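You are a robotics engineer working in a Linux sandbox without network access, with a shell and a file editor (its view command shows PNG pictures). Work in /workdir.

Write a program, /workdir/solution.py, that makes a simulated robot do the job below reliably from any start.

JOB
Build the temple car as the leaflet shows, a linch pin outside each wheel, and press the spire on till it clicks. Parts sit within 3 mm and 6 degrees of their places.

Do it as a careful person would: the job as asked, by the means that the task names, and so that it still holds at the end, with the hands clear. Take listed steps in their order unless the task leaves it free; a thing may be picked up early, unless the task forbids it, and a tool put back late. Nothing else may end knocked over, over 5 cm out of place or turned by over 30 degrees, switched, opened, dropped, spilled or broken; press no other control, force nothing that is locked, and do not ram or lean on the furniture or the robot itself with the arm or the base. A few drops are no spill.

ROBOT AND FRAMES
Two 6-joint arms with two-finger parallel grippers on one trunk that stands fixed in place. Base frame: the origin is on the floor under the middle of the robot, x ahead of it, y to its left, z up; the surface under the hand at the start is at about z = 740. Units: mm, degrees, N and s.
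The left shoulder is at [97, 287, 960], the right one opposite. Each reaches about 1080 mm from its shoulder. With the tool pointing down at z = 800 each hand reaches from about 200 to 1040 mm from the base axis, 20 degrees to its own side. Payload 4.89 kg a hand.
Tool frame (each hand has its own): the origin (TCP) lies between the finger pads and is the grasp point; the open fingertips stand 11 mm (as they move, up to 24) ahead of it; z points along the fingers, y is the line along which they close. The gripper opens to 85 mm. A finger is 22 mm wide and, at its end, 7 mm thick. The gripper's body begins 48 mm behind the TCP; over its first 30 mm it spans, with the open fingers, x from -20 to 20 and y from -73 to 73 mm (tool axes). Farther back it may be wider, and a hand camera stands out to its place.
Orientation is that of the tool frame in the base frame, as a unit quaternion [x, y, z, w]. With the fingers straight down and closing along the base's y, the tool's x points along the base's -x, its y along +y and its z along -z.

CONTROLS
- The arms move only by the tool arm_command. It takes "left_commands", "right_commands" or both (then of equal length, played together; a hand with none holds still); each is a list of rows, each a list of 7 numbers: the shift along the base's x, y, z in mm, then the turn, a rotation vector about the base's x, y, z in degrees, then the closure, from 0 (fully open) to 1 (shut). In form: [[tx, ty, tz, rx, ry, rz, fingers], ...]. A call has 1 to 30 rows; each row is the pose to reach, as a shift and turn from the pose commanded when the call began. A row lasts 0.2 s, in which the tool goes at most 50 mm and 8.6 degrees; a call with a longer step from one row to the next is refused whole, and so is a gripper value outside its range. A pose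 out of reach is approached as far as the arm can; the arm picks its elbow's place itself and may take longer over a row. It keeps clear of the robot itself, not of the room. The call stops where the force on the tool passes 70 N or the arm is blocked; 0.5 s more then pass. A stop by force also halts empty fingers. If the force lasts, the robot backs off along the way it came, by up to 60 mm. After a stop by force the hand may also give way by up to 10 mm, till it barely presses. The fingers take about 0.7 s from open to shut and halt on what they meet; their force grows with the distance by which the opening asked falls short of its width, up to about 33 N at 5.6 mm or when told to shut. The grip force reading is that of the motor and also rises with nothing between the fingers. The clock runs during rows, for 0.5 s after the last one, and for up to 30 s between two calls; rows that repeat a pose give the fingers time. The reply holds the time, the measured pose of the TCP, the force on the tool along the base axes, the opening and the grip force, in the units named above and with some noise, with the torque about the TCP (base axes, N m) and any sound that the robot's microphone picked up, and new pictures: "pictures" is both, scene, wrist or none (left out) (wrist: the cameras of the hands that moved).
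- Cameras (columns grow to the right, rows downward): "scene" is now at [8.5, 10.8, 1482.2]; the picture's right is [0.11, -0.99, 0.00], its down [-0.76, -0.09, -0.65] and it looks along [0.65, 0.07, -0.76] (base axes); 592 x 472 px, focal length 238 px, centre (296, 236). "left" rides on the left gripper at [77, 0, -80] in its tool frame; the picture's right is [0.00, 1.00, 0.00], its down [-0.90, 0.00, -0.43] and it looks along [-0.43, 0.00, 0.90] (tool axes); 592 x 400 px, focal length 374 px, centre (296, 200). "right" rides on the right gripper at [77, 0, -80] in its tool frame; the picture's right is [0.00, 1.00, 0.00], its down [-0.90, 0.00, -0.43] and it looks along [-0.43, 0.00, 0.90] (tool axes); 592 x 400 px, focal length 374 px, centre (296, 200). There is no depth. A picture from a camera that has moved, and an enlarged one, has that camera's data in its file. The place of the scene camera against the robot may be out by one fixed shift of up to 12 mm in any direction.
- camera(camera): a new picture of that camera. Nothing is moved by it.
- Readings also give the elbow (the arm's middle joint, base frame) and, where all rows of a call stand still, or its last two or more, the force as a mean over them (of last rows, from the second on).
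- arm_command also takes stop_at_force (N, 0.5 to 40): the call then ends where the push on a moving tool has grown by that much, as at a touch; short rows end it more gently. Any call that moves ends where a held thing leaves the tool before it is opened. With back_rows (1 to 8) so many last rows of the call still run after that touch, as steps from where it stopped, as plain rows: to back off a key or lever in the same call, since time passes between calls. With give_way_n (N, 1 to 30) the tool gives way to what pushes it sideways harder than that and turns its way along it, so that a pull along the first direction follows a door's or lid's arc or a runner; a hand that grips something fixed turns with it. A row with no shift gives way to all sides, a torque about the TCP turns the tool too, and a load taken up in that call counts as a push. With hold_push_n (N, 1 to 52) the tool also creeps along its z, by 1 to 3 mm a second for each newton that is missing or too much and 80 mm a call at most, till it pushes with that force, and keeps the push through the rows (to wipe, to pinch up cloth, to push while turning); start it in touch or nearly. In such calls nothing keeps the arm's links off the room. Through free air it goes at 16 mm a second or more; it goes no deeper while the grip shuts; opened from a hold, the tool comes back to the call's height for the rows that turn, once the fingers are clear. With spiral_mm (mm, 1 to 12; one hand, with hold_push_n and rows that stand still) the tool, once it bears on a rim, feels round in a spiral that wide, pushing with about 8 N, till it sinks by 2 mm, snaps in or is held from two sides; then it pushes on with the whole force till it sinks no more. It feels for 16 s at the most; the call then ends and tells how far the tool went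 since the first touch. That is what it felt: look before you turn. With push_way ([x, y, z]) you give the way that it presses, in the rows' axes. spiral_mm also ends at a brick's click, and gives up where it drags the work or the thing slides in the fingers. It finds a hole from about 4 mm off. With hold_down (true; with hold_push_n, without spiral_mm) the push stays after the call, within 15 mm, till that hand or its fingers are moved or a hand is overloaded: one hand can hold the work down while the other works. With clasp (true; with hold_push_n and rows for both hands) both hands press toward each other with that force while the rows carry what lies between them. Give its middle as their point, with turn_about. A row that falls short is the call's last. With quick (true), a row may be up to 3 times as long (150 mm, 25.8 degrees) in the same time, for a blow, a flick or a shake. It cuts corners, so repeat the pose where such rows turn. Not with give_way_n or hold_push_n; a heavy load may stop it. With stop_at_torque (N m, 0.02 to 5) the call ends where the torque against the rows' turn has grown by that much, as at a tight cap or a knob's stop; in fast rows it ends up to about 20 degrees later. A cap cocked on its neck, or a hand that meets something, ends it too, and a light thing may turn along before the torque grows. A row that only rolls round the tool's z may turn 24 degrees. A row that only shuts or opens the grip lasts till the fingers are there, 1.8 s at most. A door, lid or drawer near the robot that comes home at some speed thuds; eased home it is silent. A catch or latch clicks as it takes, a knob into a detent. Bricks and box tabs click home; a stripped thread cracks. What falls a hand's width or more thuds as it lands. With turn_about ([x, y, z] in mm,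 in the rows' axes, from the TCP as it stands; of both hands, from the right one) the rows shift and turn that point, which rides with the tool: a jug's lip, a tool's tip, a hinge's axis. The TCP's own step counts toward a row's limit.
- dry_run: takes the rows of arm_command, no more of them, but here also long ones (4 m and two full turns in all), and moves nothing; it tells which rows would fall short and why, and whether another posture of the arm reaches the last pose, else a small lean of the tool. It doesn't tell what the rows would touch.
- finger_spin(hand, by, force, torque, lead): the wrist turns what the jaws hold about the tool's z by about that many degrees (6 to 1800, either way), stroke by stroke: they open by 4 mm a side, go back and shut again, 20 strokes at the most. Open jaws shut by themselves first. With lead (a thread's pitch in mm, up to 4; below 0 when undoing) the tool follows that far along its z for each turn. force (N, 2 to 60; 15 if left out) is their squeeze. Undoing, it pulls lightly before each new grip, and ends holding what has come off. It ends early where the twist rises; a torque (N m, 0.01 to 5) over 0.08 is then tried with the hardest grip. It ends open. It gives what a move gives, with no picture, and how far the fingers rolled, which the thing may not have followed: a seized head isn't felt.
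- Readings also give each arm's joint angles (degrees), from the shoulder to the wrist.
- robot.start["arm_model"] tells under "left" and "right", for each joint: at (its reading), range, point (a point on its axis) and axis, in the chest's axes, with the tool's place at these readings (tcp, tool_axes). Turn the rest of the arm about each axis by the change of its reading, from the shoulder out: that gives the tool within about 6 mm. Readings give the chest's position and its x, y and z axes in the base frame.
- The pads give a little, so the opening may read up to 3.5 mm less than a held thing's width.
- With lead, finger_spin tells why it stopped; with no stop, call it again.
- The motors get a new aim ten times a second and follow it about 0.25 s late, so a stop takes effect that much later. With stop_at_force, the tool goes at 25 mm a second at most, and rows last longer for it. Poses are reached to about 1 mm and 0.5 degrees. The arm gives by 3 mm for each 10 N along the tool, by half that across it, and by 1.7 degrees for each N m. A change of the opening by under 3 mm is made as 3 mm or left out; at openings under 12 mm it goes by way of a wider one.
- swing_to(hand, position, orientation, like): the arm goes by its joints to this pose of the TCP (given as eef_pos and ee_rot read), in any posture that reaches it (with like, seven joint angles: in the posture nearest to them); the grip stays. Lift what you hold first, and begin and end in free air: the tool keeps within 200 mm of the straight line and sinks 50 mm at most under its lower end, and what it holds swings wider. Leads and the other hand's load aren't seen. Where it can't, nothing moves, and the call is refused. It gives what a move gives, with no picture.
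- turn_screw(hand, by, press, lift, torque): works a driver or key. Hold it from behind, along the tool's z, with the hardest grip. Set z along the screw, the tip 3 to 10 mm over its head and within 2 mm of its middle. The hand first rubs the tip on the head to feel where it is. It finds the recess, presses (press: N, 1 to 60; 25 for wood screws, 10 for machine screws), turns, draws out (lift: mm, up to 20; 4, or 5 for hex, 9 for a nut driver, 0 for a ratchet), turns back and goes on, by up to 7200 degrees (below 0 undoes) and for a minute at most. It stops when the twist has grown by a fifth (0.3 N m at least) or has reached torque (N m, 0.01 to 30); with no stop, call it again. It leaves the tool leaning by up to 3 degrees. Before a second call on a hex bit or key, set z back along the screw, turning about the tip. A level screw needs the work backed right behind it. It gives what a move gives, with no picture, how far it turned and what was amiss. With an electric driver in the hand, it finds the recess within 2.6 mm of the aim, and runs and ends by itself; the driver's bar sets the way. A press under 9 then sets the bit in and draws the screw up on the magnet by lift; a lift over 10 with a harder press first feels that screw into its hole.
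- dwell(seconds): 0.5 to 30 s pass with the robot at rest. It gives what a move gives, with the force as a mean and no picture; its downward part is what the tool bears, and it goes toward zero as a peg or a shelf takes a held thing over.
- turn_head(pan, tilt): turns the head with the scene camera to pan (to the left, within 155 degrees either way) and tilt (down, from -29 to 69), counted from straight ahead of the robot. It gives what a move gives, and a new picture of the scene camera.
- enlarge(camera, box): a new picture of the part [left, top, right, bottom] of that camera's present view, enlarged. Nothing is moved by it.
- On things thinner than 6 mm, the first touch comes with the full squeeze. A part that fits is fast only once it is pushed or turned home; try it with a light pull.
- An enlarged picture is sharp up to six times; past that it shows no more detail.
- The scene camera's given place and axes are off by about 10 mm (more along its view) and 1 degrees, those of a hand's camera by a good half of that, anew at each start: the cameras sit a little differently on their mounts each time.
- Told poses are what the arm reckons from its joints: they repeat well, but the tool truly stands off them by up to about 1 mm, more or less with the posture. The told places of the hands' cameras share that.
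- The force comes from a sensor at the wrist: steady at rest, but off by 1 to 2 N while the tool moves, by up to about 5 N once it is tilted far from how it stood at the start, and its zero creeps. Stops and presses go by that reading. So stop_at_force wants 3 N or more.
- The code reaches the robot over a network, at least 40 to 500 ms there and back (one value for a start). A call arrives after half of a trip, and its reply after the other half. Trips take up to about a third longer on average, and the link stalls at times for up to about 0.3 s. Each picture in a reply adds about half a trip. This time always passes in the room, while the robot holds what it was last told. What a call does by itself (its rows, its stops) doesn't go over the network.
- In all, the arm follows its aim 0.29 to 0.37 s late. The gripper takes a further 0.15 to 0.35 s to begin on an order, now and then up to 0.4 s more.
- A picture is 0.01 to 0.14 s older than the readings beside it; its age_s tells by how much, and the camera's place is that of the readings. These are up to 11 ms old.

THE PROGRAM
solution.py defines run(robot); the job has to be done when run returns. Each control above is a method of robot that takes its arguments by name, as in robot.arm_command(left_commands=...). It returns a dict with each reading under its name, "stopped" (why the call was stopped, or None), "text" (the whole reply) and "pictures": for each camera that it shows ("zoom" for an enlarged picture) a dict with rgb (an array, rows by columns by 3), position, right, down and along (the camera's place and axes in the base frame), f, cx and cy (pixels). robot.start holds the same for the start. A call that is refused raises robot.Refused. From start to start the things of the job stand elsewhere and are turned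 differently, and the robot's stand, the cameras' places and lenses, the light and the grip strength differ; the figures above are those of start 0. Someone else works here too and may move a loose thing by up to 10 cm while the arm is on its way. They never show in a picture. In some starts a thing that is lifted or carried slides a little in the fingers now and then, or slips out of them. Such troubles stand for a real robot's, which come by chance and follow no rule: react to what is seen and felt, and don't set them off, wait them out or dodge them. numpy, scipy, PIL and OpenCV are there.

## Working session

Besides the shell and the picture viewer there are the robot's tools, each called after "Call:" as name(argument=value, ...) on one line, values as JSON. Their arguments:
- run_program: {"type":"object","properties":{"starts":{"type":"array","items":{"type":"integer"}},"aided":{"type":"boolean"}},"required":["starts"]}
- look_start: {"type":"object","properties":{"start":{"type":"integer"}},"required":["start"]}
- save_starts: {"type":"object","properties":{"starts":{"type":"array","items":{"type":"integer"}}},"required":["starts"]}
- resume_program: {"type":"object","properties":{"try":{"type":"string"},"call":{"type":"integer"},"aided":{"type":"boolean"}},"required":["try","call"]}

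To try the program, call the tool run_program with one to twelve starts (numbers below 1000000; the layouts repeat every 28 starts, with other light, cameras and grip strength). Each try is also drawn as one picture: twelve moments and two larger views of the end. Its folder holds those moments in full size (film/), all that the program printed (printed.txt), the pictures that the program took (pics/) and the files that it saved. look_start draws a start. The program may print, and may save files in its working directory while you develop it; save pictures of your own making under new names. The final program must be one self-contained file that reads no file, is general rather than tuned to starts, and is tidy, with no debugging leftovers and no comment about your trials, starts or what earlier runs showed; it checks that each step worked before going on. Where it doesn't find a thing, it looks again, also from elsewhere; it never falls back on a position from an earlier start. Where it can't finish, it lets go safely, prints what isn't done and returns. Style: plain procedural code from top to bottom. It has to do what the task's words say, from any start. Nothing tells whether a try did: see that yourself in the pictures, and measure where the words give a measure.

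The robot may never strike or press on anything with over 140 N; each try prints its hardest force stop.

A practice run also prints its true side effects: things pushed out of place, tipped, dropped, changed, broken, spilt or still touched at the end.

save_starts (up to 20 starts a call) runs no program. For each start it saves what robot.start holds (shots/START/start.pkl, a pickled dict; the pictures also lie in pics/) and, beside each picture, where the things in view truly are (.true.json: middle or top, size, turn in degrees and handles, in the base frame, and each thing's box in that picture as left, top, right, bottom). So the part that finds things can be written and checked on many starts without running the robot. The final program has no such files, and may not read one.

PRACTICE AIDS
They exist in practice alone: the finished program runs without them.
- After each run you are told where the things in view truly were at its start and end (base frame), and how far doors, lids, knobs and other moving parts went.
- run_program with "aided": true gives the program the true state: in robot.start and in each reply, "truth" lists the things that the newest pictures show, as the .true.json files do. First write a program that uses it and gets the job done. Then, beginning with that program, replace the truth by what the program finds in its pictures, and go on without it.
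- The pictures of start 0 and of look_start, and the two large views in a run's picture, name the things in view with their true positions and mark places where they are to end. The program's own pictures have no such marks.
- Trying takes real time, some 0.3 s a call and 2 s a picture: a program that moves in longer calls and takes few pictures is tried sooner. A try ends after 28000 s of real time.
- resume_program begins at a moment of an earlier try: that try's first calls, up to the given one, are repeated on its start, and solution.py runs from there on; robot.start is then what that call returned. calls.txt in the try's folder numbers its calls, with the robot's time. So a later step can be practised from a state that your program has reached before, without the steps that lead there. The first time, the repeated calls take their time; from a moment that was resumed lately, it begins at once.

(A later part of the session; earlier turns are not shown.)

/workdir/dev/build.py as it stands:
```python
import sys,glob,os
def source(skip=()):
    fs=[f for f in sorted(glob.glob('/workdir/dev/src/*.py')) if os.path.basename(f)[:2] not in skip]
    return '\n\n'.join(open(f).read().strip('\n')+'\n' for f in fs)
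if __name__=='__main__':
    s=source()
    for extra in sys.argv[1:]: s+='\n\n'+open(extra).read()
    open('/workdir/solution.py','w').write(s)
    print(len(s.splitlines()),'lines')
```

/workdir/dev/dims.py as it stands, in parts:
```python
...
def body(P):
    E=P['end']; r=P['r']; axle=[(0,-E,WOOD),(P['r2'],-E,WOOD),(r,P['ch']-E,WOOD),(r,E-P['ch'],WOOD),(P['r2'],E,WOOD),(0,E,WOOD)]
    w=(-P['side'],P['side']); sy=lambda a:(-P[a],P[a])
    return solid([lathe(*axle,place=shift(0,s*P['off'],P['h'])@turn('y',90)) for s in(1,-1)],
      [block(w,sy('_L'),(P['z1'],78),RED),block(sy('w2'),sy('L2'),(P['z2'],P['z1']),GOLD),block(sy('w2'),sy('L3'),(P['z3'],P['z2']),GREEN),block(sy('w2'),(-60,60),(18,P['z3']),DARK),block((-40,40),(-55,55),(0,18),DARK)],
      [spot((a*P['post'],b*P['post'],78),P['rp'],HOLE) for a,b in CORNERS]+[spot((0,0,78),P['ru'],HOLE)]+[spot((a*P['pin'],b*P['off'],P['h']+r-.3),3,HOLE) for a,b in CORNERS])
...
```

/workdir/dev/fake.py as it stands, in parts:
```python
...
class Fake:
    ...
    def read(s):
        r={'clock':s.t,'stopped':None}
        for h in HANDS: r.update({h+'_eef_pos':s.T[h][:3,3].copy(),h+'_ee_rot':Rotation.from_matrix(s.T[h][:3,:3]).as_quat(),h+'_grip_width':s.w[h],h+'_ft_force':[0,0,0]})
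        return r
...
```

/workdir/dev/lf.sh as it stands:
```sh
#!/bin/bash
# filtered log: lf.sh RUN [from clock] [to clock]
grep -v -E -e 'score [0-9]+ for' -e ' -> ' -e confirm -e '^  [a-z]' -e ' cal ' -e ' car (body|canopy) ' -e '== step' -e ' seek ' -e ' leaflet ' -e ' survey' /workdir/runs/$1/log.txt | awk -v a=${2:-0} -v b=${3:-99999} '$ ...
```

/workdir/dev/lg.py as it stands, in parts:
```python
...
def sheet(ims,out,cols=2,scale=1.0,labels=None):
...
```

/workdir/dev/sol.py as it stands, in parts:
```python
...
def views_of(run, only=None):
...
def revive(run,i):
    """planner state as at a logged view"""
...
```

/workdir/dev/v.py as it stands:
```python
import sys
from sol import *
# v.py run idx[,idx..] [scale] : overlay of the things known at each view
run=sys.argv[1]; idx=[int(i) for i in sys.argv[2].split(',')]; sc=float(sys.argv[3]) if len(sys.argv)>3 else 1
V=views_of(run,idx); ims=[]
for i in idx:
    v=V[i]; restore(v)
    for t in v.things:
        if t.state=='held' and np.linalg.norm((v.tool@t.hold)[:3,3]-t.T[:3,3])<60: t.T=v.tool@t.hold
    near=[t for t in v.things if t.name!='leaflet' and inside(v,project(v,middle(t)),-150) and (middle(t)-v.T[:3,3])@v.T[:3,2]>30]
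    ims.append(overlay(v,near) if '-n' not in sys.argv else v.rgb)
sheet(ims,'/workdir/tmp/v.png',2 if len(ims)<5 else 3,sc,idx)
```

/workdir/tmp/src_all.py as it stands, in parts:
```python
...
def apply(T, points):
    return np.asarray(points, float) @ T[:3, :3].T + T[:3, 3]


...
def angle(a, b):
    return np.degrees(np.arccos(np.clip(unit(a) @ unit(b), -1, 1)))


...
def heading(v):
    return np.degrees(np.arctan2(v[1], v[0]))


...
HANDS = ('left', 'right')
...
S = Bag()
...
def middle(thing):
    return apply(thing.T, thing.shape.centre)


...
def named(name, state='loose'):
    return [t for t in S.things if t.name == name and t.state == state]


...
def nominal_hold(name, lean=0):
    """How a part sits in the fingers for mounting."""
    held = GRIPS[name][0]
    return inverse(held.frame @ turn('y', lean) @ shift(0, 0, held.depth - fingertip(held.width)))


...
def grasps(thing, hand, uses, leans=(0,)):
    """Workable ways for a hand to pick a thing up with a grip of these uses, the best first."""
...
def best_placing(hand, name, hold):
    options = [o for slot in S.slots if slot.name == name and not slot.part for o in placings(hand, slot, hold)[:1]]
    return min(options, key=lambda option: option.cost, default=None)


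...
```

```bash
cd /workdir/dev; export OMP_NUM_THREADS=1; python3 v.py 020_start62 43,62,64,65 1; cat sol.py | head -60; python3 - <<'E'
from sol import *
V=views_of('020_start62',[43,62,64,65])
for i in V:
    print(i,[(t['name'],t['centre'],t.get('tilt')) for t in (V[i].truth or []) if 'wheel' in t['name'] and 'rack' not in t['name']])
E
```

```text
import build, pickle
exec(compile(build.source(),'/workdir/tmp/src_all.py','exec'))
open('/workdir/tmp/src_all.py','w').write(build.source())
from lg import load, sheet
def overlay(view,things,others=(),match=0,scale=1,crop=None):
    im=np.ascontiguousarray(view.rgb.copy()); off=np.zeros(2)
    if crop is not None:
        px=np.concatenate([project(view,apply(t.T,t.shape.skin)) for t in things]); lo=np.maximum(px.min(0)-8,0).astype(int); hi=np.minimum(px.max(0)+8,im.shape[1::-1]).astype(int)
        if (hi-lo).min()>4: im=im[lo[1]:hi[1],lo[0]:hi[0]]; off=lo
        scale=min(crop[0]/im.shape[1],crop[1]/im.shape[0])
    if scale!=1: im=cv2.resize(im,None,fx=scale,fy=scale,interpolation=cv2.INTER_CUBIC)
    for t in things:
        e=visible_edges(view,t,[o for o in list(things)+list(others) if o is not t])
        if not len(e.points): continue
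        px=project(view,apply(t.T,e.points))
        for p in px: cv2.circle(im,tuple(int(v) for v in ((p-off)*scale-0.5)*16),16,(0,255,255),-1,cv2.LINE_AA,4)
        if match:
            q,w=match_edges(view,e,t.T,match)
            for p,k in zip(q,w):
                if k>0.3: cv2.circle(im,tuple(int(v) for v in ((p-off)*scale-0.5)*16),14,(255,0,255),-1,cv2.LINE_AA,4)
    return im
def classimg(view):
    m=colours_of(view); pal=np.array([[255,0,0],[0,200,0],[255,200,0],[0,120,255],[255,255,255]],np.float32)
    k=m[:5].argmax(0); return (pal[k]*m[:5].max(0)[...,None]).astype(np.uint8)
def views_of(run, only=None):
    out=[]; f=open(f'/workdir/runs/{run}/views.pkl','rb')
    while True:
        try: d=pickle.load(f)
        except Exception: break
        if only is not None and len(out) not in only: out.append(None); continue
        v=Bag(**d)
        for M in (v.T,v.told): u,_,w=np.linalg.svd(M[:3,:3]); M[:3,:3]=u@w
        v.rgb=cv2.imdecode(v.png,1); v.colours=None
        v.fingers=[Bag(shape=finger_shape(round(v.width,1)),T=v.tool)] if v.width is not None else []
        v.things=[Bag(shape=SHAPES[t['name']],share=0,**t) for t in v.things]
        out.append(v)
    return out
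def restore(v): S.table=Bag(**v.table); S.things=list(v.things)
def revive(run,i):
    """planner state as at a logged view"""
    v=views_of(run,[i])[i]; restore(v); S.body=named('body','base')[0]; S.slots=leaflet_steps(); S.site=None
    S.aim={h:rest_pose(h) for h in HANDS}; S.held={h:None for h in HANDS}; S.opening={h:85.2 for h in HANDS}; S.readings={}
    for h in HANDS: S.readings.update({h+'_eef_pos':S.aim[h][:3,3],h+'_ee_rot':Rotation.from_matrix(S.aim[h][:3,:3]).as_quat(),h+'_grip_width':85.2})
    for t in S.things:
        t.tries=0; t.stuck=False
        if t.state=='mounted': min((s for s in S.slots if s.name==t.name),key=lambda s:distance(s.seat,t.seat)).part=t
    return vTraceback (most recent call last):
  File "<stdin>", line 4, in <module>
TypeError: list indices must be integers or slices, not NoneType
```

View /workdir/tmp/v.png

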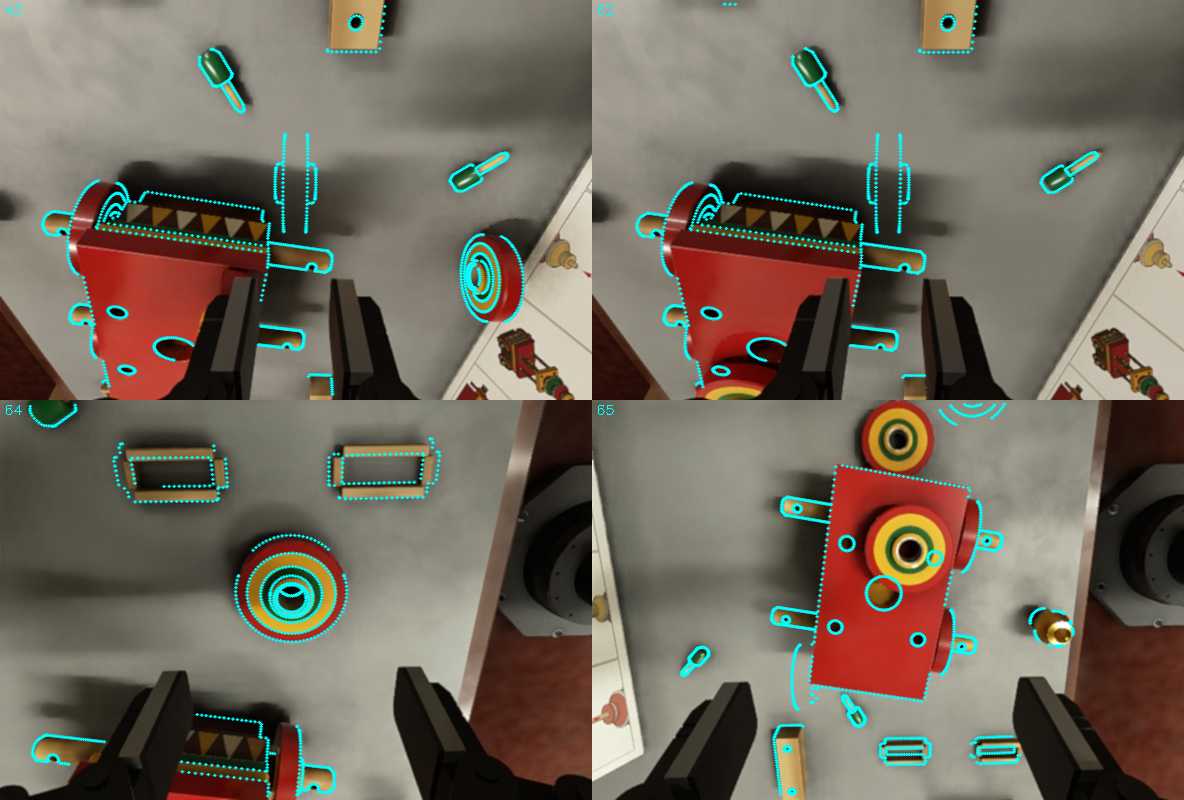

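```bash
cd /workdir/dev; W=130 ./lf.sh 020_start62 518 | grep -v -e ' load ' | head -50; grep -n -B12 -A3 'move aside wheel \[874' ../runs/020_start62/log.txt | head -5;  awk '$1>230 && $1<248' ../runs/020_start62/log.txt | cut -c1-140 | head -30
```

```text
 518.2 c205 v68 move aside wheel [ 789. -200. 751.] 1
 531.5 c208 v69 pick right wheel [ 787.4 -200.9 751.2] give gap 5.44 open 68.5 yaw -105.0 slant 0.0
 544.0 c213 v70 put down wheel [ 730. -240. 751.23]
 551.4 c217 v71 stop: stopped in row 4 (right hand): the force on the tool changed by as much as was asked; the commanded {'right'
 556.9 c220 v72 move aside wheel [ 730. -240. 751.] 2
 559.7 c222 v73 pick right wheel [ 730.3 -239.9 751.2] give gap 33.5 open 68.5 yaw -90.16 slant 0.0
 569.8 c226 v74 put down wheel [ 730. -240. 751.19]
 582.0 c233 v76 move aside wheel [ 730. -240. 751.] 2
 584.7 c235 v77 pick right wheel [ 730.4 -239.6 751.2] give gap 33.35 open 68.5 yaw -90.16 slant 0.0
 594.7 c239 v78 put down wheel [ 775. -240. 751.2]
 602.1 c243 v79 stop: stopped in row 4 (right hand): the force on the tool changed by as much as was asked; the commanded {'right'
 607.4 c246 v80 car is off
 613.7 c249 v81 move aside wheel [ 775. -240. 751.] 1
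 627.4 c252 v82 move aside wheel [ 776. -239. 751.] 1
 632.5 c254 v83 shove left wheel [ 775.74 -239.27 751.18] [-43. 0. 0.]
 647.9 c261 v84 move aside wheel [874. -2. 769.] 1
 712.6 c275 v90 seated wheel 0 None
 712.6 c275 v90 seated wheel 1 None
 712.6 c275 v90 suspect wheel [ 794. -123. 818.]
 731.7 c282 v93 perched wheel [ 784. -124. 829.] tilt 179.78 share 0.82 902 for [ 676. 1026. 843.] of [1210. 1326. 1119.]
 731.7 c282 v93 perched wheel [ 784. -124. 829.] tilt 0.18 share 0.83 814 for [690. 964. 880.] of [1234. 1296. 1083.]
 731.7 c282 v93 perched wheel [ 784. -124. 829.] tilt 0.23 share 0.84 809 for [ 637. 1031. 873.] of [1219. 1326. 1113.]
 731.7 c282 v93 perched wheel [ 784. -124. 829.] tilt 179.76 share 0.84 900 for [ 674. 1000. 845.] of [1206. 1333. 1111.]
 731.7 c282 v93 perched wheel [ 784. -124. 829.] tilt 0.21 share 0.84 813 for [ 657. 1025. 850.] of [1206. 1333. 1121.]
 731.7 c282 v93 perched wheel [ 784. -124. 829.] tilt 179.82 share 0.83 899 for [728. 929. 883.] of [1241. 1305. 1087.]
 731.7 c282 v93 move aside wheel [ 784. -124. 829.] 2
 743.5 c284 v94 pick right wheel [ 783.9 -124.2 829.2] give gap 3.92 open 68.5 yaw -147.99 slant 0.21
 753.6 c288 v95 put down wheel [ 850. -260. 751.25]
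 769.6 c295 v97 move aside wheel [ 851. -260. 751.] 1
 772.6 c297 v98 pick right wheel [ 850.7 -260.6 751.2] give gap 14.8 open 68.5 yaw 164.87 slant 0.0
 782.7 c301 v99 put down wheel [ 835. -260. 751.24]
 796.0 c308 v101 move aside wheel [ 836. -259. 751.] 1
 799.1 c310 v102 pick right wheel [ 835.6 -259.4 751.2] give gap 13.97 open 68.5 yaw -134.9 slant 0.0
 809.0 c314 v103 put down wheel [ 835. -260. 751.25]
 816.3 c318 v104 stop: stopped in row 4 (right hand): the force on the tool changed by as much as was asked; the commanded {'right
 821.7 c321 v105 move aside wheel [ 836. -260. 751.] 1
 829.7 c323 v106 shove right wheel [ 835.51 -259.89 751.18] [-11.13 41.53 0. ]
 844.9 c330 v107 move aside wheel [ 737. -245. 751.] 2
 848.8 c332 v108 pick right wheel [ 737.8 -244.8 751.2] give gap 19.29 open 68.5 yaw -105.15 slant 0.0
 859.2 c336 v109 put down wheel [ 730. -240. 751.21]
 866.8 c340 v110 stop: stopped in row 4 (right hand): the force on the tool changed by as much as was asked; the commanded {'right
 872.1 c343 v111 move aside wheel [ 826. -222. 751.] 1
 875.5 c345 v112 pick right wheel [ 825.7 -222.4 751.2] give gap 20.49 open 68.5 yaw -90.03 slant 0.0
 885.5 c349 v113 put down wheel [ 835. -260. 751.23]
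 894.1 c353 v114 stop: stopped in row 4 (right hand): the force on the tool changed by as much as was asked; the commanded {'right
 899.2 c356 v115 move aside wheel [ 730. -240. 751.] 2
 899.2 c356 v115 TROUBLE the wheel cannot be got at where it lies 
 903.1 c358 v116 site (array([0., 0., 0.]), 0.0, np.float64(54.8), False, [])
 903.1 c358 v116 move aside wheel [ 835. -260. 751.] 1
 903.1 c358 v116 TROUBLE the wheel cannot be got at where it lies 
215- 247.0 c99 v38 confirm wheel [ 894.9 -540.2  769.2] moved [-0.3 -0.  -0. ] agree 0.84 share 0.92 293
216- 247.0 c99 v38 confirm pin [ 807.7 -487.2  746.1] moved [-0.3 -0.5 -0. ] agree 0.72 share 0.97 89
217- 247.0 c99 v38 pick right wheel [ 894.9 -540.2  769.2] mount gap 40.0 open 68.5 yaw -149.97 slant 0.0
218- 256.8 c103 v39 load right right wheel share 0.88 311 moved [0.13 0.28 0.57] [ 0.    0.23 -0.26] w 56.7
219- 261.0 c105 v40 car body 0.96 431 moved [ 0.26 -0.06 -0.36] 0.02
 230.3 c90 v35 load right right wheel share 0.87 310 moved [-0.17  0.37  0.15] [-0.    0.02 -0.12] w 57.0
 230.3 c93 v35 FORCED DROP wheel [831. -98. 943.] from car 30
 237.3 c93 v35 TROUBLE forced drop 
 238.9 c95 v36 seek [0. 0. 0.] 0.0 0.87
 238.9 c95 v36 car body 0.95 580 moved [-0.64  0.23 -0.38] 0.09
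 238.9 c95 v36 == step wheel
 241.6 c97 v37 confirm pin [835.2  46.9 746.1] moved [-0.5 -0.8 -0. ] agree 0.7 share 0.95 98
 241.6 c97 v37 wheel 0.0 [874.  -2. 769.] score 826 for 807 of 1083 share 0.38 170
 241.6 c97 v37 -> wheel
 241.6 c97 v37 == step wheel
 247.0 c99 v38 confirm wheel [ 894.9 -540.2  769.2] moved [-0.3 -0.  -0. ] agree 0.84 share 0.92 293
 247.0 c99 v38 confirm pin [ 807.7 -487.2  746.1] moved [-0.3 -0.5 -0. ] agree 0.72 share 0.97 89
 247.0 c99 v38 pick right wheel [ 894.9 -540.2  769.2] mount gap 40.0 open 68.5 yaw -149.97 slant 0.0
```

```bash
cd /workdir/dev; export OMP_NUM_THREADS=1; W=150 ./lf.sh 020_start65 920 1100; python3 v.py 020_start65 132,133,135,137 1
```

```text
 923.4 c365 v122 heard: thud
 923.4 c367 v122 FORCED DROP pin [724. -17. 943.] from car 28
 929.1 c367 v122 TROUBLE forced drop 
 939.0 c373 v125 pick right pin [ 717.2 -140.9 745.8] give gap 28.5 open 15.8 yaw 85.49 slant 0.0
 948.0 c377 v126 meeting right [ 690. -171. 815.] [ 0.3 -0.64 -0.71] [ 0.3 -0.64 0.71]
 962.7 c382 v128 load right left pin share 0.8 35 moved [0.71 0.16 0.2 ] [ 0. -0.6 -0.05] w 4.4
 971.9 c387 v129 load left left pin share 0.73 56 moved [-0.18 0.09 -0.64] [-0.16 0.54 0.02] w 11.6
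 981.8 c390 v130 mount left pin 7 gap 2.79 yaw -76.95
 986.2 c392 v131 load left left pin share 0.56 39 moved [ 0.02 -0.03 -0.06] [ 0.03 -0.24 -0. ] w 11.6
 990.5 c393 v131 insert pin (0, 0) out -0.24 at [-0.11 -0.31] F [ 0.2 -0.9 -0.3]
 994.4 c396 v132 seated pin 7 share 0.83 n 35 score 1.71 at [ 0.71 -0.54 -3.6 ] tilt 1.1
 994.4 c396 v132 move aside pin [897. -11. 746.] 1
1007.2 c399 v133 pick right pin [896.4 -11.8 745.8] spare gap 3.2 open 42 yaw -19.67 slant 16.0
1007.2 c400 v133 stop: stopped in row 19 (right hand): the force on the tool changed by as much as was asked; the commanded {'right': [0.7, -0.5, 0.1]
1012.5 c400 v133 TROUBLE the fingers met something on the way to the pin 
1018.3 c403 v134 move aside pin [896. -12. 746.] 1
1023.8 c405 v135 pick right pin [895.8 -11.8 745.8] spare gap 3.43 open 46 yaw -19.54 slant 16.0
1032.5 c408 v135 TROUBLE the fingers shut to 16 mm on the pin 
1038.2 c411 v136 move aside pin [896. -12. 746.] 1
1044.1 c413 v137 pick right pin [898.9 -4.2 745.8] spare gap 2.06 open 42 yaw -22.61 slant 16.0
1044.1 c414 v137 stop: stopped in row 20 (right hand): the force on the tool changed by as much as was asked; the commanded {'right': [0.4, -1.5, -0.9
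1049.6 c414 v137 TROUBLE the fingers met something on the way to the pin 
1055.5 c417 v138 move aside pin [899. -4. 746.] 1
1078.4 c419 v139 pick right pin [898.9 -4.3 745.8] spare gap 2.3 open 42 yaw -22.0 slant 16.0
1087.2 c422 v139 TROUBLE the fingers shut to 16 mm on the pin 
1093.0 c425 v140 move aside pin [899. -4. 746.] 1
1099.0 c427 v141 move aside pin [904. 4. 746.] 1
```

View /workdir/tmp/v.png

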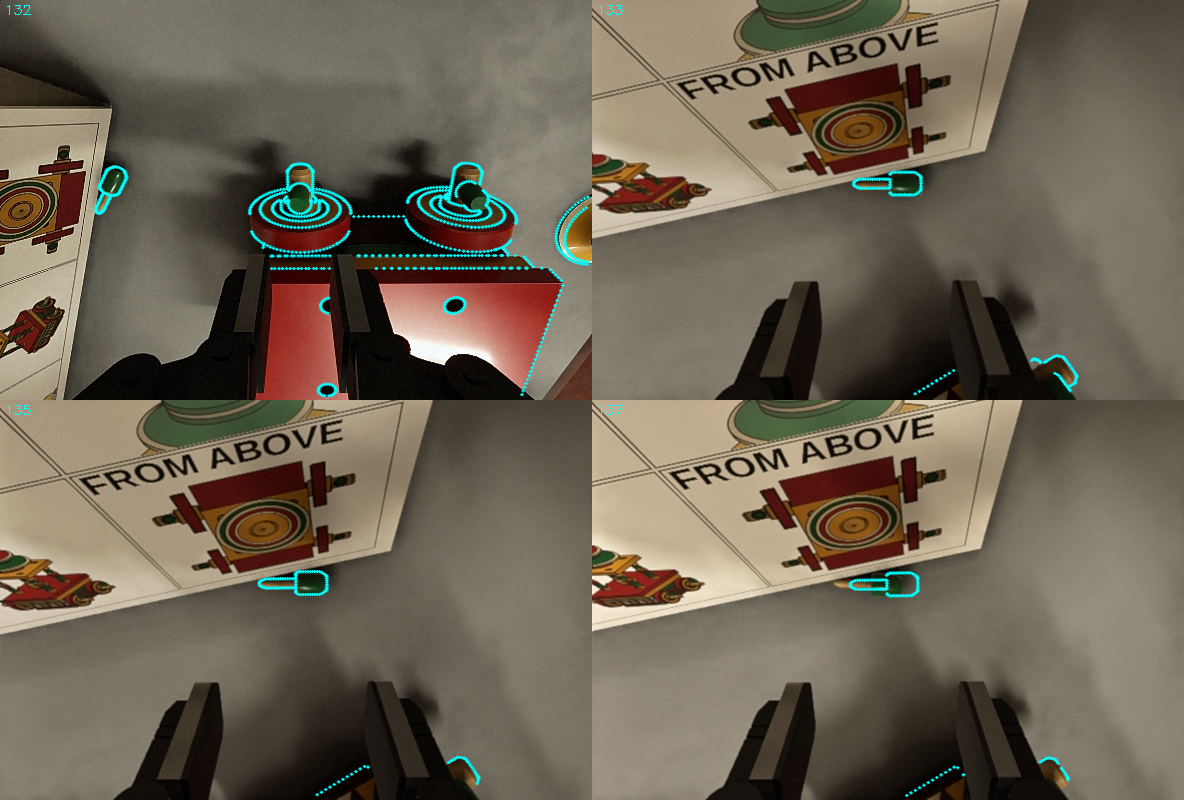

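```bash
cd /workdir/dev; export OMP_NUM_THREADS=1; grep -n 'stop:' ../runs/020_start65/log.txt | grep -v 'changed by as much' | cut -c1-220; W=140 ./lf.sh 020_start65 1100 1400 | grep -v perched | head -40; python3 - <<'E'
from sol import *
v=revive('020_start62',72)
print(S.body.T[:3,3],heading(S.body.T[:3,0]))
for t in S.things: 
    if t.name in('wheel','leaflet'): print(t.name,t.state,middle(t).round(),angle(t.T[:3,2],Z))
for h in HANDS:
    p=best_placing(h,'wheel',nominal_hold('wheel')); print(h,p and (p.cost,[t.name for t in p.in_way]))
    for t in named('wheel'):
        print('  ',middle(t).round(),[(u,len(grasps(t,h,(u,)))) for u in ('mount','give')])
E
```

```text
271: 391.3 c150 v53    stop: stopped in row 6 (left hand): the held thing left the tool; the commanded pose is now the measured o {'left': [0.2, 0.6, -0.1]}
696:1217.6 c458 v157    stop: stopped in row 2 (right hand): the force on the tool passed its limit at 70 N (the readings are from {'right': [-0.6, -0.7, 1.9]}
709:1237.5 c466 v159    stop: stopped in row 2 (right hand): the force on the tool passed its limit at 70 N (the readings are from {'right': [1.0, -0.2, 4.2]}
1125.3 c429 v142 shove right pin [903.63 3.72 745.78] [ -0. -43. 0.]
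1167.3 c446 v153 suspect pin [900. -30. 740.]
1206.9 c454 v156 move aside pin [903. -22. 746.] 2
1212.2 c456 v157 pick right pin [902.4 -22.3 745.8] spare gap 4.65 open 46 yaw -9.09 slant 16.0
1217.6 c458 v157 stop: stopped in row 2 (right hand): the force on the tool passed its limit at 70 N (the readings are from {'right': [-0.6,
1220.6 c459 v157 TROUBLE the fingers shut to 16 mm on the pin 
1226.3 c462 v158 move aside pin [902. -22. 746.] 2
1232.1 c464 v159 pick right pin [903.9 -13.7 745.8] spare gap 3.42 open 42 yaw -13.26 slant 16.0
1237.5 c466 v159 stop: stopped in row 2 (right hand): the force on the tool passed its limit at 70 N (the readings are from {'right': [1.0, 
1241.0 c467 v159 TROUBLE the fingers shut to 16 mm on the pin 
1246.4 c470 v160 move aside pin [904. -14. 746.] 1
1252.2 c472 v161 pick right pin [905.5 -4.9 745.8] spare gap 2.67 open 42 yaw -16.55 slant 16.0
1260.9 c475 v161 TROUBLE the fingers shut to 16 mm on the pin 
1266.3 c478 v162 move aside pin [906. -5. 746.] 1
1285.5 c480 v163 move aside pin [909. 3. 746.] 0
1285.5 c480 v163 TROUBLE the pin cannot be got at where it lies 
1315.8 c482 v164 site (array([0., 0., 0.]), 0.0, np.float64(0.0), False, [])
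1315.8 c482 v164 move aside pin [909. 3. 746.] 1
1339.9 c484 v165 shove right pin [909.3 2.51 745.78] [ -0. -43. 0.]
1355.2 c491 v166 move aside pin [905. -23. 746.] 2
1359.9 c493 v167 move aside pin [905. -23. 746.] 0
1359.9 c493 v167 TROUBLE the pin cannot be got at where it lies 
[801.06594658 -90.97618431 740.18174348] -10.53136924260497
leaflet fixed [1127. -118.  870.] 30.999999999999993
wheel mounted [ 737. -126.  772.] 89.83484767878551
wheel mounted [754. -35. 772.] 89.83783504668264
wheel loose [874.  -2. 769.] 90.00000544174644
wheel loose [ 731. -240.  751.] 0.0
left None
   [874.  -2. 769.] [('mount', 2), ('give', 0)]
   [ 731. -240.  751.] [('mount', 0), ('give', 0)]
right (np.float64(3.5756345253163926), [])
   [874.  -2. 769.] [('mount', 0), ('give', 0)]
   [ 731. -240.  751.] [('mount', 0), ('give', 23)]
```

```bash
cd /workdir/dev; for s in 56 57 60 61 63 64 68; do echo "== $s"; grep -e FORCED -e 'left the tool' -e 'slipped' -e reseat ../runs/020_start$s/log.txt | grep -v TROUBLE.stopped | cut -c1-100; tail -2 ../runs/020_start$s/printed.txt | cut -c1-100 | head -1; done; ls ../runs/020_start57
```

```text
== 56
 273.8 c114 v41 FORCED DROP wheel [439. 285. 878.] from car 315
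 401.6 c156 v63 FORCED DROP wheel [ 675. -217.  867.] from car 261
 552.1 c206 v88 FORCED DROP wheel [ 653. -128.  844.] from car 170
 727.8 c264 v115    stop: stopped in row 23 (left hand): the held thing left the tool; the commanded
Setback: no wheel is to be seen on the table
== 57
 207.7 c85 v33 FORCED DROP wheel [656. 234. 864.] from car 223
 416.8 c173 v62 FORCED DROP pin [660.  -7. 921.] from car 20
Setback: no pin is to be seen on the table
== 60
 192.7 c80 v31 FORCED DROP wheel [ 696. -356.  822.] from car 355
 388.0 c163 v58 FORCED DROP pin [500. -88. 856.] from car 174
 553.0 c217 v82 FORCED DROP pin [714. 211. 808.] from car 223
 768.3 c296 v113 FORCED DROP pin [625. -17. 932.] from car 31
Setback: no pin is to be seen on the table
== 61
 233.2 c96 v36 FORCED DROP wheel [ 889. -398.  842.] from car 412
 259.1 c109 v40 FORCED DROP wheel [ 827. -247.  878.] from car 249
 320.5 c138 v49 FORCED DROP wheel [609. 120. 849.] from car 180
Setback: no wheel is to be seen on the table
== 63
 362.6 c147 v53    stop: stopped in row 7 (left hand): the held thing left the tool; the commanded p
 389.2 c158 v56 FORCED DROP pin [627. 256. 805.] from car 341
 448.4 c181 v63 FORCED DROP pin [663. -71. 917.] from car 13
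 555.0 c223 v77 FORCED DROP pin [614. 160. 881.] from car 249
 778.4 c312 v105    stop: stopped in row 12 (right hand): the held thing left the tool; the commande
 960.3 c397 v134 FORCED DROP pillar [540.  14. 944.] from car 157
1198.3 c505 v171 FORCED DROP red tier [569.  87. 965.] from car 194
Setback: the red tier cannot be got at where it lies
== 64
 235.0 c98 v36 FORCED DROP wheel [695. -39. 941.] from car 44
 535.6 c226 v80 FORCED DROP pin [764.  53. 892.] from car 94
 958.0 c365 v122 FORCED DROP pin [706. 137. 883.] from car 177
1036.5 c402 v134 FORCED DROP urn [ 749. -198.  893.] from car 161
1128.7 c443 v147 FORCED DROP urn [740. -37. 871.] from car 1
1343.4 c541 v181 FORCED DROP pillar [ 756. -188.  962.] from car 153
Setback: the pillar cannot be got at where it lies
== 68
 397.6 c146 v52 FORCED DROP pin [649. -38. 946.] from car 94
 833.3 c296 v97 FORCED DROP pin [798. 211. 805.] from car 364
 926.5 c335 v109 FORCED DROP pin [ 628. -213.  839.] from car 93
1021.0 c373 v122 FORCED DROP pillar [ 523. -131.  917.] from car 145
1165.1 c432 v142 FORCED DROP pillar [ 394. -188.  834.] from car 281
Setback: no pillar is to be seen on the table
calls.txt
film
film.png
log.txt
pics
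printed.txt
solution.py
views.pkl
```

```bash
cd /workdir/dev; export OMP_NUM_THREADS=1; cat > /tmp/a.py <<'E'
import re,glob
for f in sorted(glob.glob('/workdir/runs/01[5689]_start*/log.txt')+glob.glob('/workdir/runs/020_start*/log.txt')):
    L=open(f).read().split('\n')
    for i,l in enumerate(L):
        if 'TROUBLE' in l and ('left the tool' in l or 'slipped' in l):
            j=max(k for k in range(i) if ' pick ' in L[k])
            prev=[x.split()[3] for x in L[j:i] if len(x.split())>3 and x.split()[3] in('pick','load','mount','meeting','insert','put','car','wheel')]
            print(f.split('/')[3],L[j].split()[5:7],'dt %.0f'%(float(l.split()[0])-float(L[j].split()[0])),' '.join(prev), 'thud' if any('thud' in x for x in L[i-3:i+2]) else '')
E
python3 - < /tmp/a.py
```

```text
015_start1 ['pin', '[679.2'] dt 20 pick load meeting 
016_start10 ['pin', '[528.8'] dt 8 pick 
016_start10 ['pillar', '['] dt 9 pick 
016_start10 ['canopy', '[826.5'] dt 12 pick load 
016_start13 ['pin', '['] dt 13 pick load meeting 
016_start13 ['pin', '['] dt 15 pick load meeting thud
016_start6 ['wheel', '[725.4'] dt 10 pick 
018_start29 ['pin', '['] dt 8 pick 
018_start30 ['green', 'tier'] dt 9 pick 
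018_start33 ['pin', '[814.7'] dt 45 pick load meeting load load load car mount 
018_start33 ['pin', '['] dt 48 pick load meeting load load load 
018_start33 ['pin', '[736.'] dt 9 pick 
018_start33 ['pin', '[734.7'] dt 15 pick load put load 
018_start35 ['pin', '[654.6'] dt 8 pick 
018_start39 ['red', 'tier'] dt 13 pick load thud
018_start41 ['pin', '[569.1'] dt 14 pick meeting 
018_start41 ['pin', '['] dt 12 pick load meeting thud
020_start56 ['wheel', '[686.2'] dt 19 pick load put thud
020_start58 ['pin', '[778.'] dt 34 pick load meeting load load 
020_start63 ['pin', '[632.8'] dt 8 pick 
020_start63 ['pin', '['] dt 14 pick load put 
020_start65 ['pin', '[739.'] dt 8 pick 
```

```bash
cd /workdir/dev; export OMP_NUM_THREADS=1; W=120 ./lf.sh 020_start57 410 560 | grep -v perched | head -14; echo; W=120 ./lf.sh 020_start63 1195 1260 | head; echo; grep -e 'seated wheel' -e reseat -e 'insert wheel' -e TROUBLE ../runs/020_start64/log.txt | cut -c1-120 | sed -e 's/  */ /g' | head -40; python3 v.py 020_start57 64,65,66,67 1
```

```text
 416.8 c173 v62 FORCED DROP pin [660. -7. 921.] from car 20
 422.1 c173 v62 TROUBLE forced drop 
 449.9 c187 v68 seated pin 4 None
 449.9 c187 v68 seated pin 5 None
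 449.9 c187 v68 seated pin 6 None
 449.9 c187 v68 seated pin 7 None
 449.9 c187 v68 suspect pin [655. -42. 740.]
 493.7 c200 v79 suspect pin [584. 294. 752.]
 557.2 c216 v85 seated pin 4 None
 557.2 c216 v85 seated pin 5 None
 557.2 c216 v85 seated pin 6 None
 557.2 c216 v85 seated pin 7 None

1198.3 c502 v171 load left left red tier share 0.95 208 moved [ 1.18 -0.1 -0.76] [ 0.2 -0.13 0. ] w 39.4
1198.3 c503 v171 heard: thud
1198.3 c505 v171 FORCED DROP red tier [569. 87. 965.] from car 194
1203.7 c505 v171 TROUBLE forced drop 
1211.8 c511 v174 move aside red tier [588. 284. 751.] 1
1227.2 c515 v175 shove right red tier [587.82 283.66 751.4 ] [-37.24 -21.5 0. ]
1242.1 c522 v176 move aside red tier [554. 268. 751.] 1
1255.8 c526 v177 shove left red tier [554.19 268.38 751.4 ] [41.53 11.13 0. ]

 240.3 c98 v36 TROUBLE forced drop 
 267.5 c112 v42 seated wheel 0 None
 267.5 c112 v42 seated wheel 1 None
 267.5 c112 v42 seated wheel 2 None
 267.5 c112 v42 seated wheel 3 None
 331.6 c138 v52 insert wheel (0, 0) out -0.28 at [-0.52 0.14] F [-0.1 -0.7 -0.3]
 335.5 c141 v53 seated wheel 2 share 0.86 n 251 score 1.72 at [-0.79 0.18 0.07] tilt 0.2
 366.9 c153 v57 insert wheel (0, 0) out 0.21 at [-0.22 -0.53] F [ 0.3 -0.4 -0.1]
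 370.8 c156 v58 seated wheel 3 share 0.84 n 247 score 1.71 at [ 0.14 -0.33 0.49] tilt 0.1
 405.9 c169 v62 insert wheel (0, 0) out 0.14 at [ 0.09 -0.12] F [ 0.1 0.4 -0.9]
 409.7 c172 v63 seated wheel 0 share 0.95 n 252 score 1.85 at [0.42 0.1 0.98] tilt 0.1
 467.7 c197 v71 insert wheel (0, 0) out -0.62 at [ 0.39 -0.08] F [ 0.6 0.1 -0.3]
 471.6 c200 v72 seated wheel 1 share 0.93 n 253 score 1.84 at [0.1 0.17 1.11] tilt 0.2
 486.6 c207 v75 seated wheel 0 share 0.57 n 223 score 1.26 at [0.58 0.16 0.63] tilt 0.7
 486.6 c207 v75 seated wheel 1 share 0.87 n 251 score 1.64 at [ 0.72 -0.02 0.78] tilt 0.3
 486.6 c207 v75 seated wheel 2 share 0.73 n 317 score 1.53 at [-1.1 0.21 0.12] tilt 0.1
 486.6 c207 v75 seated wheel 3 share 0.79 n 324 score 1.61 at [-0.96 -0.05 0.16] tilt 0.4
 540.5 c226 v80 TROUBLE forced drop 
 785.2 c315 v108 TROUBLE the fingers shut to 16 mm on the pin 
 962.7 c365 v122 TROUBLE forced drop 
1044.0 c402 v134 TROUBLE forced drop 
1134.3 c443 v147 TROUBLE forced drop 
1348.6 c541 v181 TROUBLE forced drop 
1354.1 c545 v183 TROUBLE the pillar cannot be got at where it lies 
1671.1 c664 v217 seated wheel 0 share 0.78 n 367 score 1.55 at [1.26 0.28 0.46] tilt 0.2
1671.1 c664 v217 seated wheel 1 share 0.82 n 310 score 1.62 at [ 1.25 -0.09 3.11] tilt 1.9
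1671.1 c664 v217 seated wheel 2 share 0.76 n 232 score 1.52 at [-1.92 -0.05 0.45] tilt 0.3
1671.1 c664 v217 seated wheel 3 share 0.81 n 166 score 1.55 at [-1.42 -0.32 0.87] tilt 0.4
1677.3 c667 v219 seated wheel 1 share 0.82 n 241 score 1.66 at [ 0.28 -0.42 3.34] tilt 2.0
1679.6 c670 v221 seated wheel 1 share 0.83 n 240 score 1.67 at [ 0.34 -0.4 3.32] tilt 2.0
1681.9 c673 v223 seated wheel 1 share 0.83 n 240 score 1.66 at [ 0.43 -0.38 3.32] tilt 2.0
1896.4 c769 v254 seated wheel 0 share 0.72 n 342 score 1.50 at [1.06 0.39 0.78] tilt 0.5
1896.4 c769 v254 seated wheel 1 share 0.80 n 267 score 1.57 at [ 0.14 -0.03 3.76] tilt 2.0
1896.4 c769 v254 seated wheel 2 share 0.93 n 67 score 1.65 at [-2.53 -0.66 0.12] tilt 0.7
1896.4 c769 v254 seated wheel 3 share 0.54 n 69 score 1.05 at [-0.14 0.15 1.75] tilt 0.4
1903.3 c772 v256 seated wheel 1 share 0.83 n 239 score 1.66 at [ 0.5 -0.39 3.31] tilt 1.9
1905.8 c775 v258 seated wheel 1 share 0.83 n 239 score 1.66 at [ 0.13 -0.39 3.4 ] tilt 2.0
1908.2 c778 v260 seated wheel 1 share 0.84 n 239 score 1.67 at [ 0.14 -0.4 3.38] tilt 2.0
```

View /workdir/tmp/v.png

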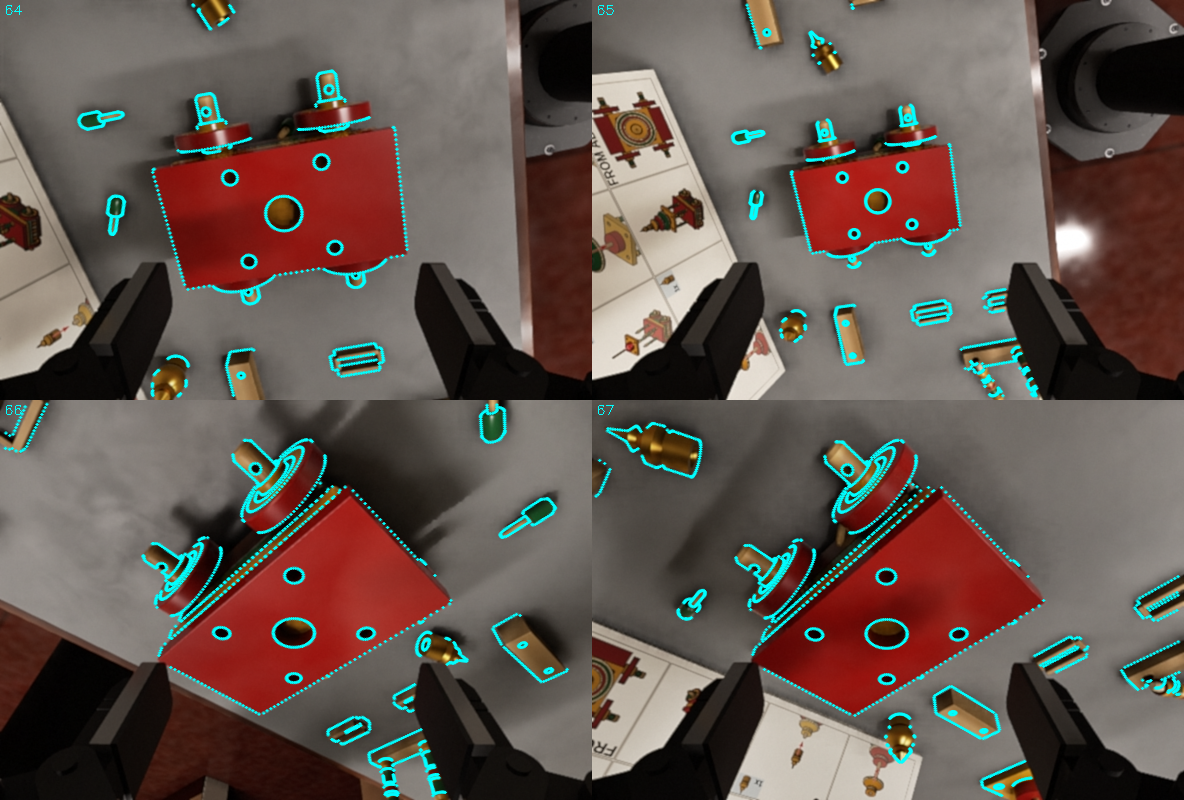

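```bash
cd /workdir/dev; export OMP_NUM_THREADS=1; awk '$1>449 && $1<475' ../runs/020_start57/log.txt | sed -e 's/  */ /g' | cut -c1-140 | tail -16; python3 - <<'E'
from sol import *
A=views_of('020_start57',[69,70,71]); B=views_of('020_start63',[175])
sheet([A[69].rgb,A[70].rgb,A[71].rgb,B[175].rgb],'/workdir/tmp/v.png',2,0.8,[69,70,71,175])
E
```

```text
 449.9 c187 v68 car body 0.9 531 moved [-0.3 0.57 0.16] 0.21
 449.9 c187 v68 seated pin 4 None
 449.9 c187 v68 seated pin 5 None
 449.9 c187 v68 seated pin 6 None
 449.9 c187 v68 seated pin 7 None
 449.9 c187 v68 pin 0.0 [739. 20. 745.] score 30 for 13 of 219 share 0.15 130
 449.9 c187 v68 pin -1.0 [753. 8. 757.] score 18 for 27 of 433 share 0.0 152
 449.9 c187 v68 -> None
 449.9 c187 v68 pin 0.0 [744. 17. 745.] score 40 for 42 of 495 share 0.01 157
 449.9 c187 v68 pin -1.0 [754. 30. 757.] score 24 for -4 of 439 share 0.0 154
 449.9 c187 v68 -> None
 449.9 c187 v68 suspect pin [655. -42. 740.]
```

View /workdir/tmp/v.png

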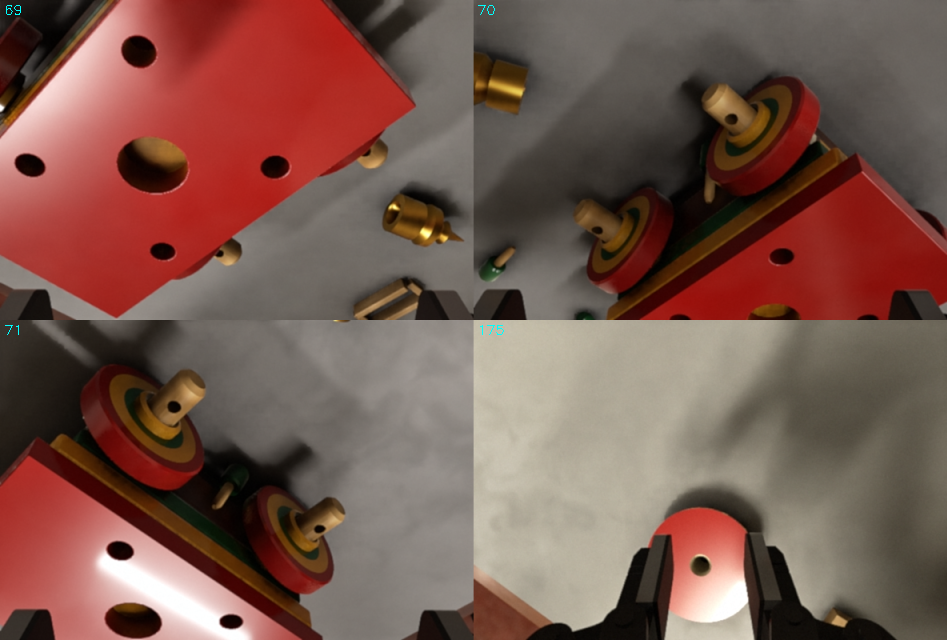

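```bash
cd /workdir/dev; export OMP_NUM_THREADS=1; W=130 ./lf.sh 020_start68 1015 1170 | grep -v -e perched -e seated| head -24; python3 - <<'E'
from sol import *
for run,i in (('020_start68',142),('020_start60',113),('020_start61',49),('020_start56',115)):
    v=revive(run,i)
    print(run,'table',S.table.T[:2,3].round(),S.table.half,round(heading(S.table.T[:3,0]),1),'near x',apply(S.table.T,(-S.table.half[0],0,0)).round(),'body',S.body.T[:2,3].round())
E
W=130 ./lf.sh 020_start56 700 730
```

```text
1021.0 c370 v122 load right right pillar share 0.76 208 moved [-0.09 -0.44 0.85] [ 0.41 -0.02 0. ] w 15.3
1021.0 c373 v122 FORCED DROP pillar [ 523. -131. 917.] from car 145
1029.0 c373 v122 TROUBLE forced drop 
1041.4 c379 v125 pick right pillar [589.3 179.5 786.4] mount gap 40.0 open 26.8 yaw -135.0 slant 0.0
1051.0 c383 v126 load right right pillar share 0.76 210 moved [-0.02 0.01 0.58] [-0.55 0.27 0.04] w 15.3
1058.0 c385 v127 mount right pillar 11 gap 32.33 yaw -160.91
1062.0 c387 v128 load right right pillar share 0.81 188 moved [ 0.3 -0.05 -0.37] [-0.01 0.09 0. ] w 15.3
1065.7 c388 v128 insert pillar (0, 0) out 0.04 at [ 0.19 -0.15] F [-0.8 -0.9 0.5]
1074.7 c393 v130 pick right pillar [ 529. -380.1 786.4] mount gap 40.0 open 26.8 yaw 180.0 slant 0.0
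1084.7 c397 v131 load right right pillar share 0.7 223 moved [-0.1 -0.18 0.13] [-0.13 0.44 0.01] w 15.5
1089.0 c399 v132 mount right pillar 10 gap 33.26 yaw -145.94
1093.2 c401 v133 load right right pillar share 0.65 202 moved [ 0.24 -0.01 -0.28] [-0.1 0.06 0.01] w 15.5
1097.2 c402 v133 insert pillar (0, 0) out 0.5 at [-0.16 -0.17] F [-0.6 0.8 -0.1]
1106.4 c407 v135 pick right pillar [ 683.9 -359.5 786.4] mount gap 40.0 open 26.8 yaw -164.93 slant 0.0
1116.3 c411 v136 load right right pillar share 0.75 207 moved [-0.72 -0.46 2.31] [ 0.43 0.26 -0.03] w 15.3
1119.8 c413 v137 mount right pillar 12 gap 28.2 yaw -145.93
1122.8 c415 v138 load right right pillar share 0.76 190 moved [ 0.13 -0.02 -0.03] [-0.01 0.21 0. ] w 15.3
1126.7 c416 v138 insert pillar (0, 0) out -0.13 at [-0.32 0.63] F [-0.5 0.2 1.6]
1141.6 c422 v140 move aside pillar [ 524. -132. 747.] 2
1155.4 c425 v141 pick right pillar [ 522.2 -133. 747.4] spare gap 13.07 open 26.8 yaw -69.71 slant 12.0
1165.1 c429 v142 load right right pillar share 0.84 263 moved [-0.61 -0.26 0.29] [-0. -0.65 0.03] w 15.3
1165.1 c429 v142 put down pillar [723.96 157.48 747.24]
1165.1 c430 v142 heard: thud, thud
1165.1 c432 v142 FORCED DROP pillar [ 394. -188. 834.] from car 281
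020_start68 table [ 791. -115.] [328. 680.] 1.2 near x [ 463. -122.  740.] body [ 668. -130.]
020_start60 table [784. -53.] [316. 660.] 0.2 near x [468. -54. 740.] body [653.  -4.]
020_start61 table [901. -76.] [336. 684.] 0.8 near x [565. -81. 740.] body [715. -25.]
020_start56 table [832.  10.] [348. 704.] -1.2 near x [484.  17. 740.] body [639.  41.]
 715.2 c258 v114 pick left wheel [686.2 -50.7 768.5] spare gap 6.49 open 23 yaw 83.17 slant 12.0
 727.8 c263 v115 load left left wheel share 0.91 87 moved [ 0.18 -0.05 0.46] [0.4 0.07 0.09] w 12.0
 727.8 c263 v115 put down wheel [595. 420. 768.54]
 727.8 c264 v115 stop: stopped in row 23 (left hand): the held thing left the tool; the commanded pose is now the measured {'left'
 727.8 c264 v115 heard: thud
```

```bash
cd /workdir/runs; for f in 01[4-9]_start*/log.txt 020_start*/log.txt; do grep -A2 -E 'pick .* spare ' $f | grep -v -e '^--' -e confirm | awk -v f=${f%/*} '/ pick /{if(l)print l; l=f" "$6" open "$(NF-4)" slant "$NF" ->"; n=0; next} {n++; if(n==1) l=l" "$4" "$5" "$6" "$7" "$8" "$9} END{if(l)print l}'; done | sed -e 's/_start/\//' | awk '{k=$2" open "$4" "$8" "$9; if($8=="load")k=$2" open "$4" ok"; c[k]++} END{for(k in c)print k, c[k]}' | sort; grep -h ' shove ' 01[4-9]_start*/log.txt 020_start*/log.txt | awk '{print $6}' | sort | uniq -c
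```

```text
pillar open 26.8 ok 2
pin open 15.8 ok 2
pin open 15.8 put down 2
pin open 15.8 stop: stopped 1
pin open 19 ok 1
pin open 23 ok 27
pin open 42 TROUBLE the 2
pin open 42 ok 1
pin open 42 stop: stopped 3
pin open 46 TROUBLE the 4
pin open 46 ok 55
pin open 46 stop: stopped 1
spire open 35 ok 4
urn open 42.5 ok 1
wheel open 23 TROUBLE the 3
wheel open 23 ok 4
      6 canopy
      2 pillar
     20 pin
     16 red
      2 wheel
```

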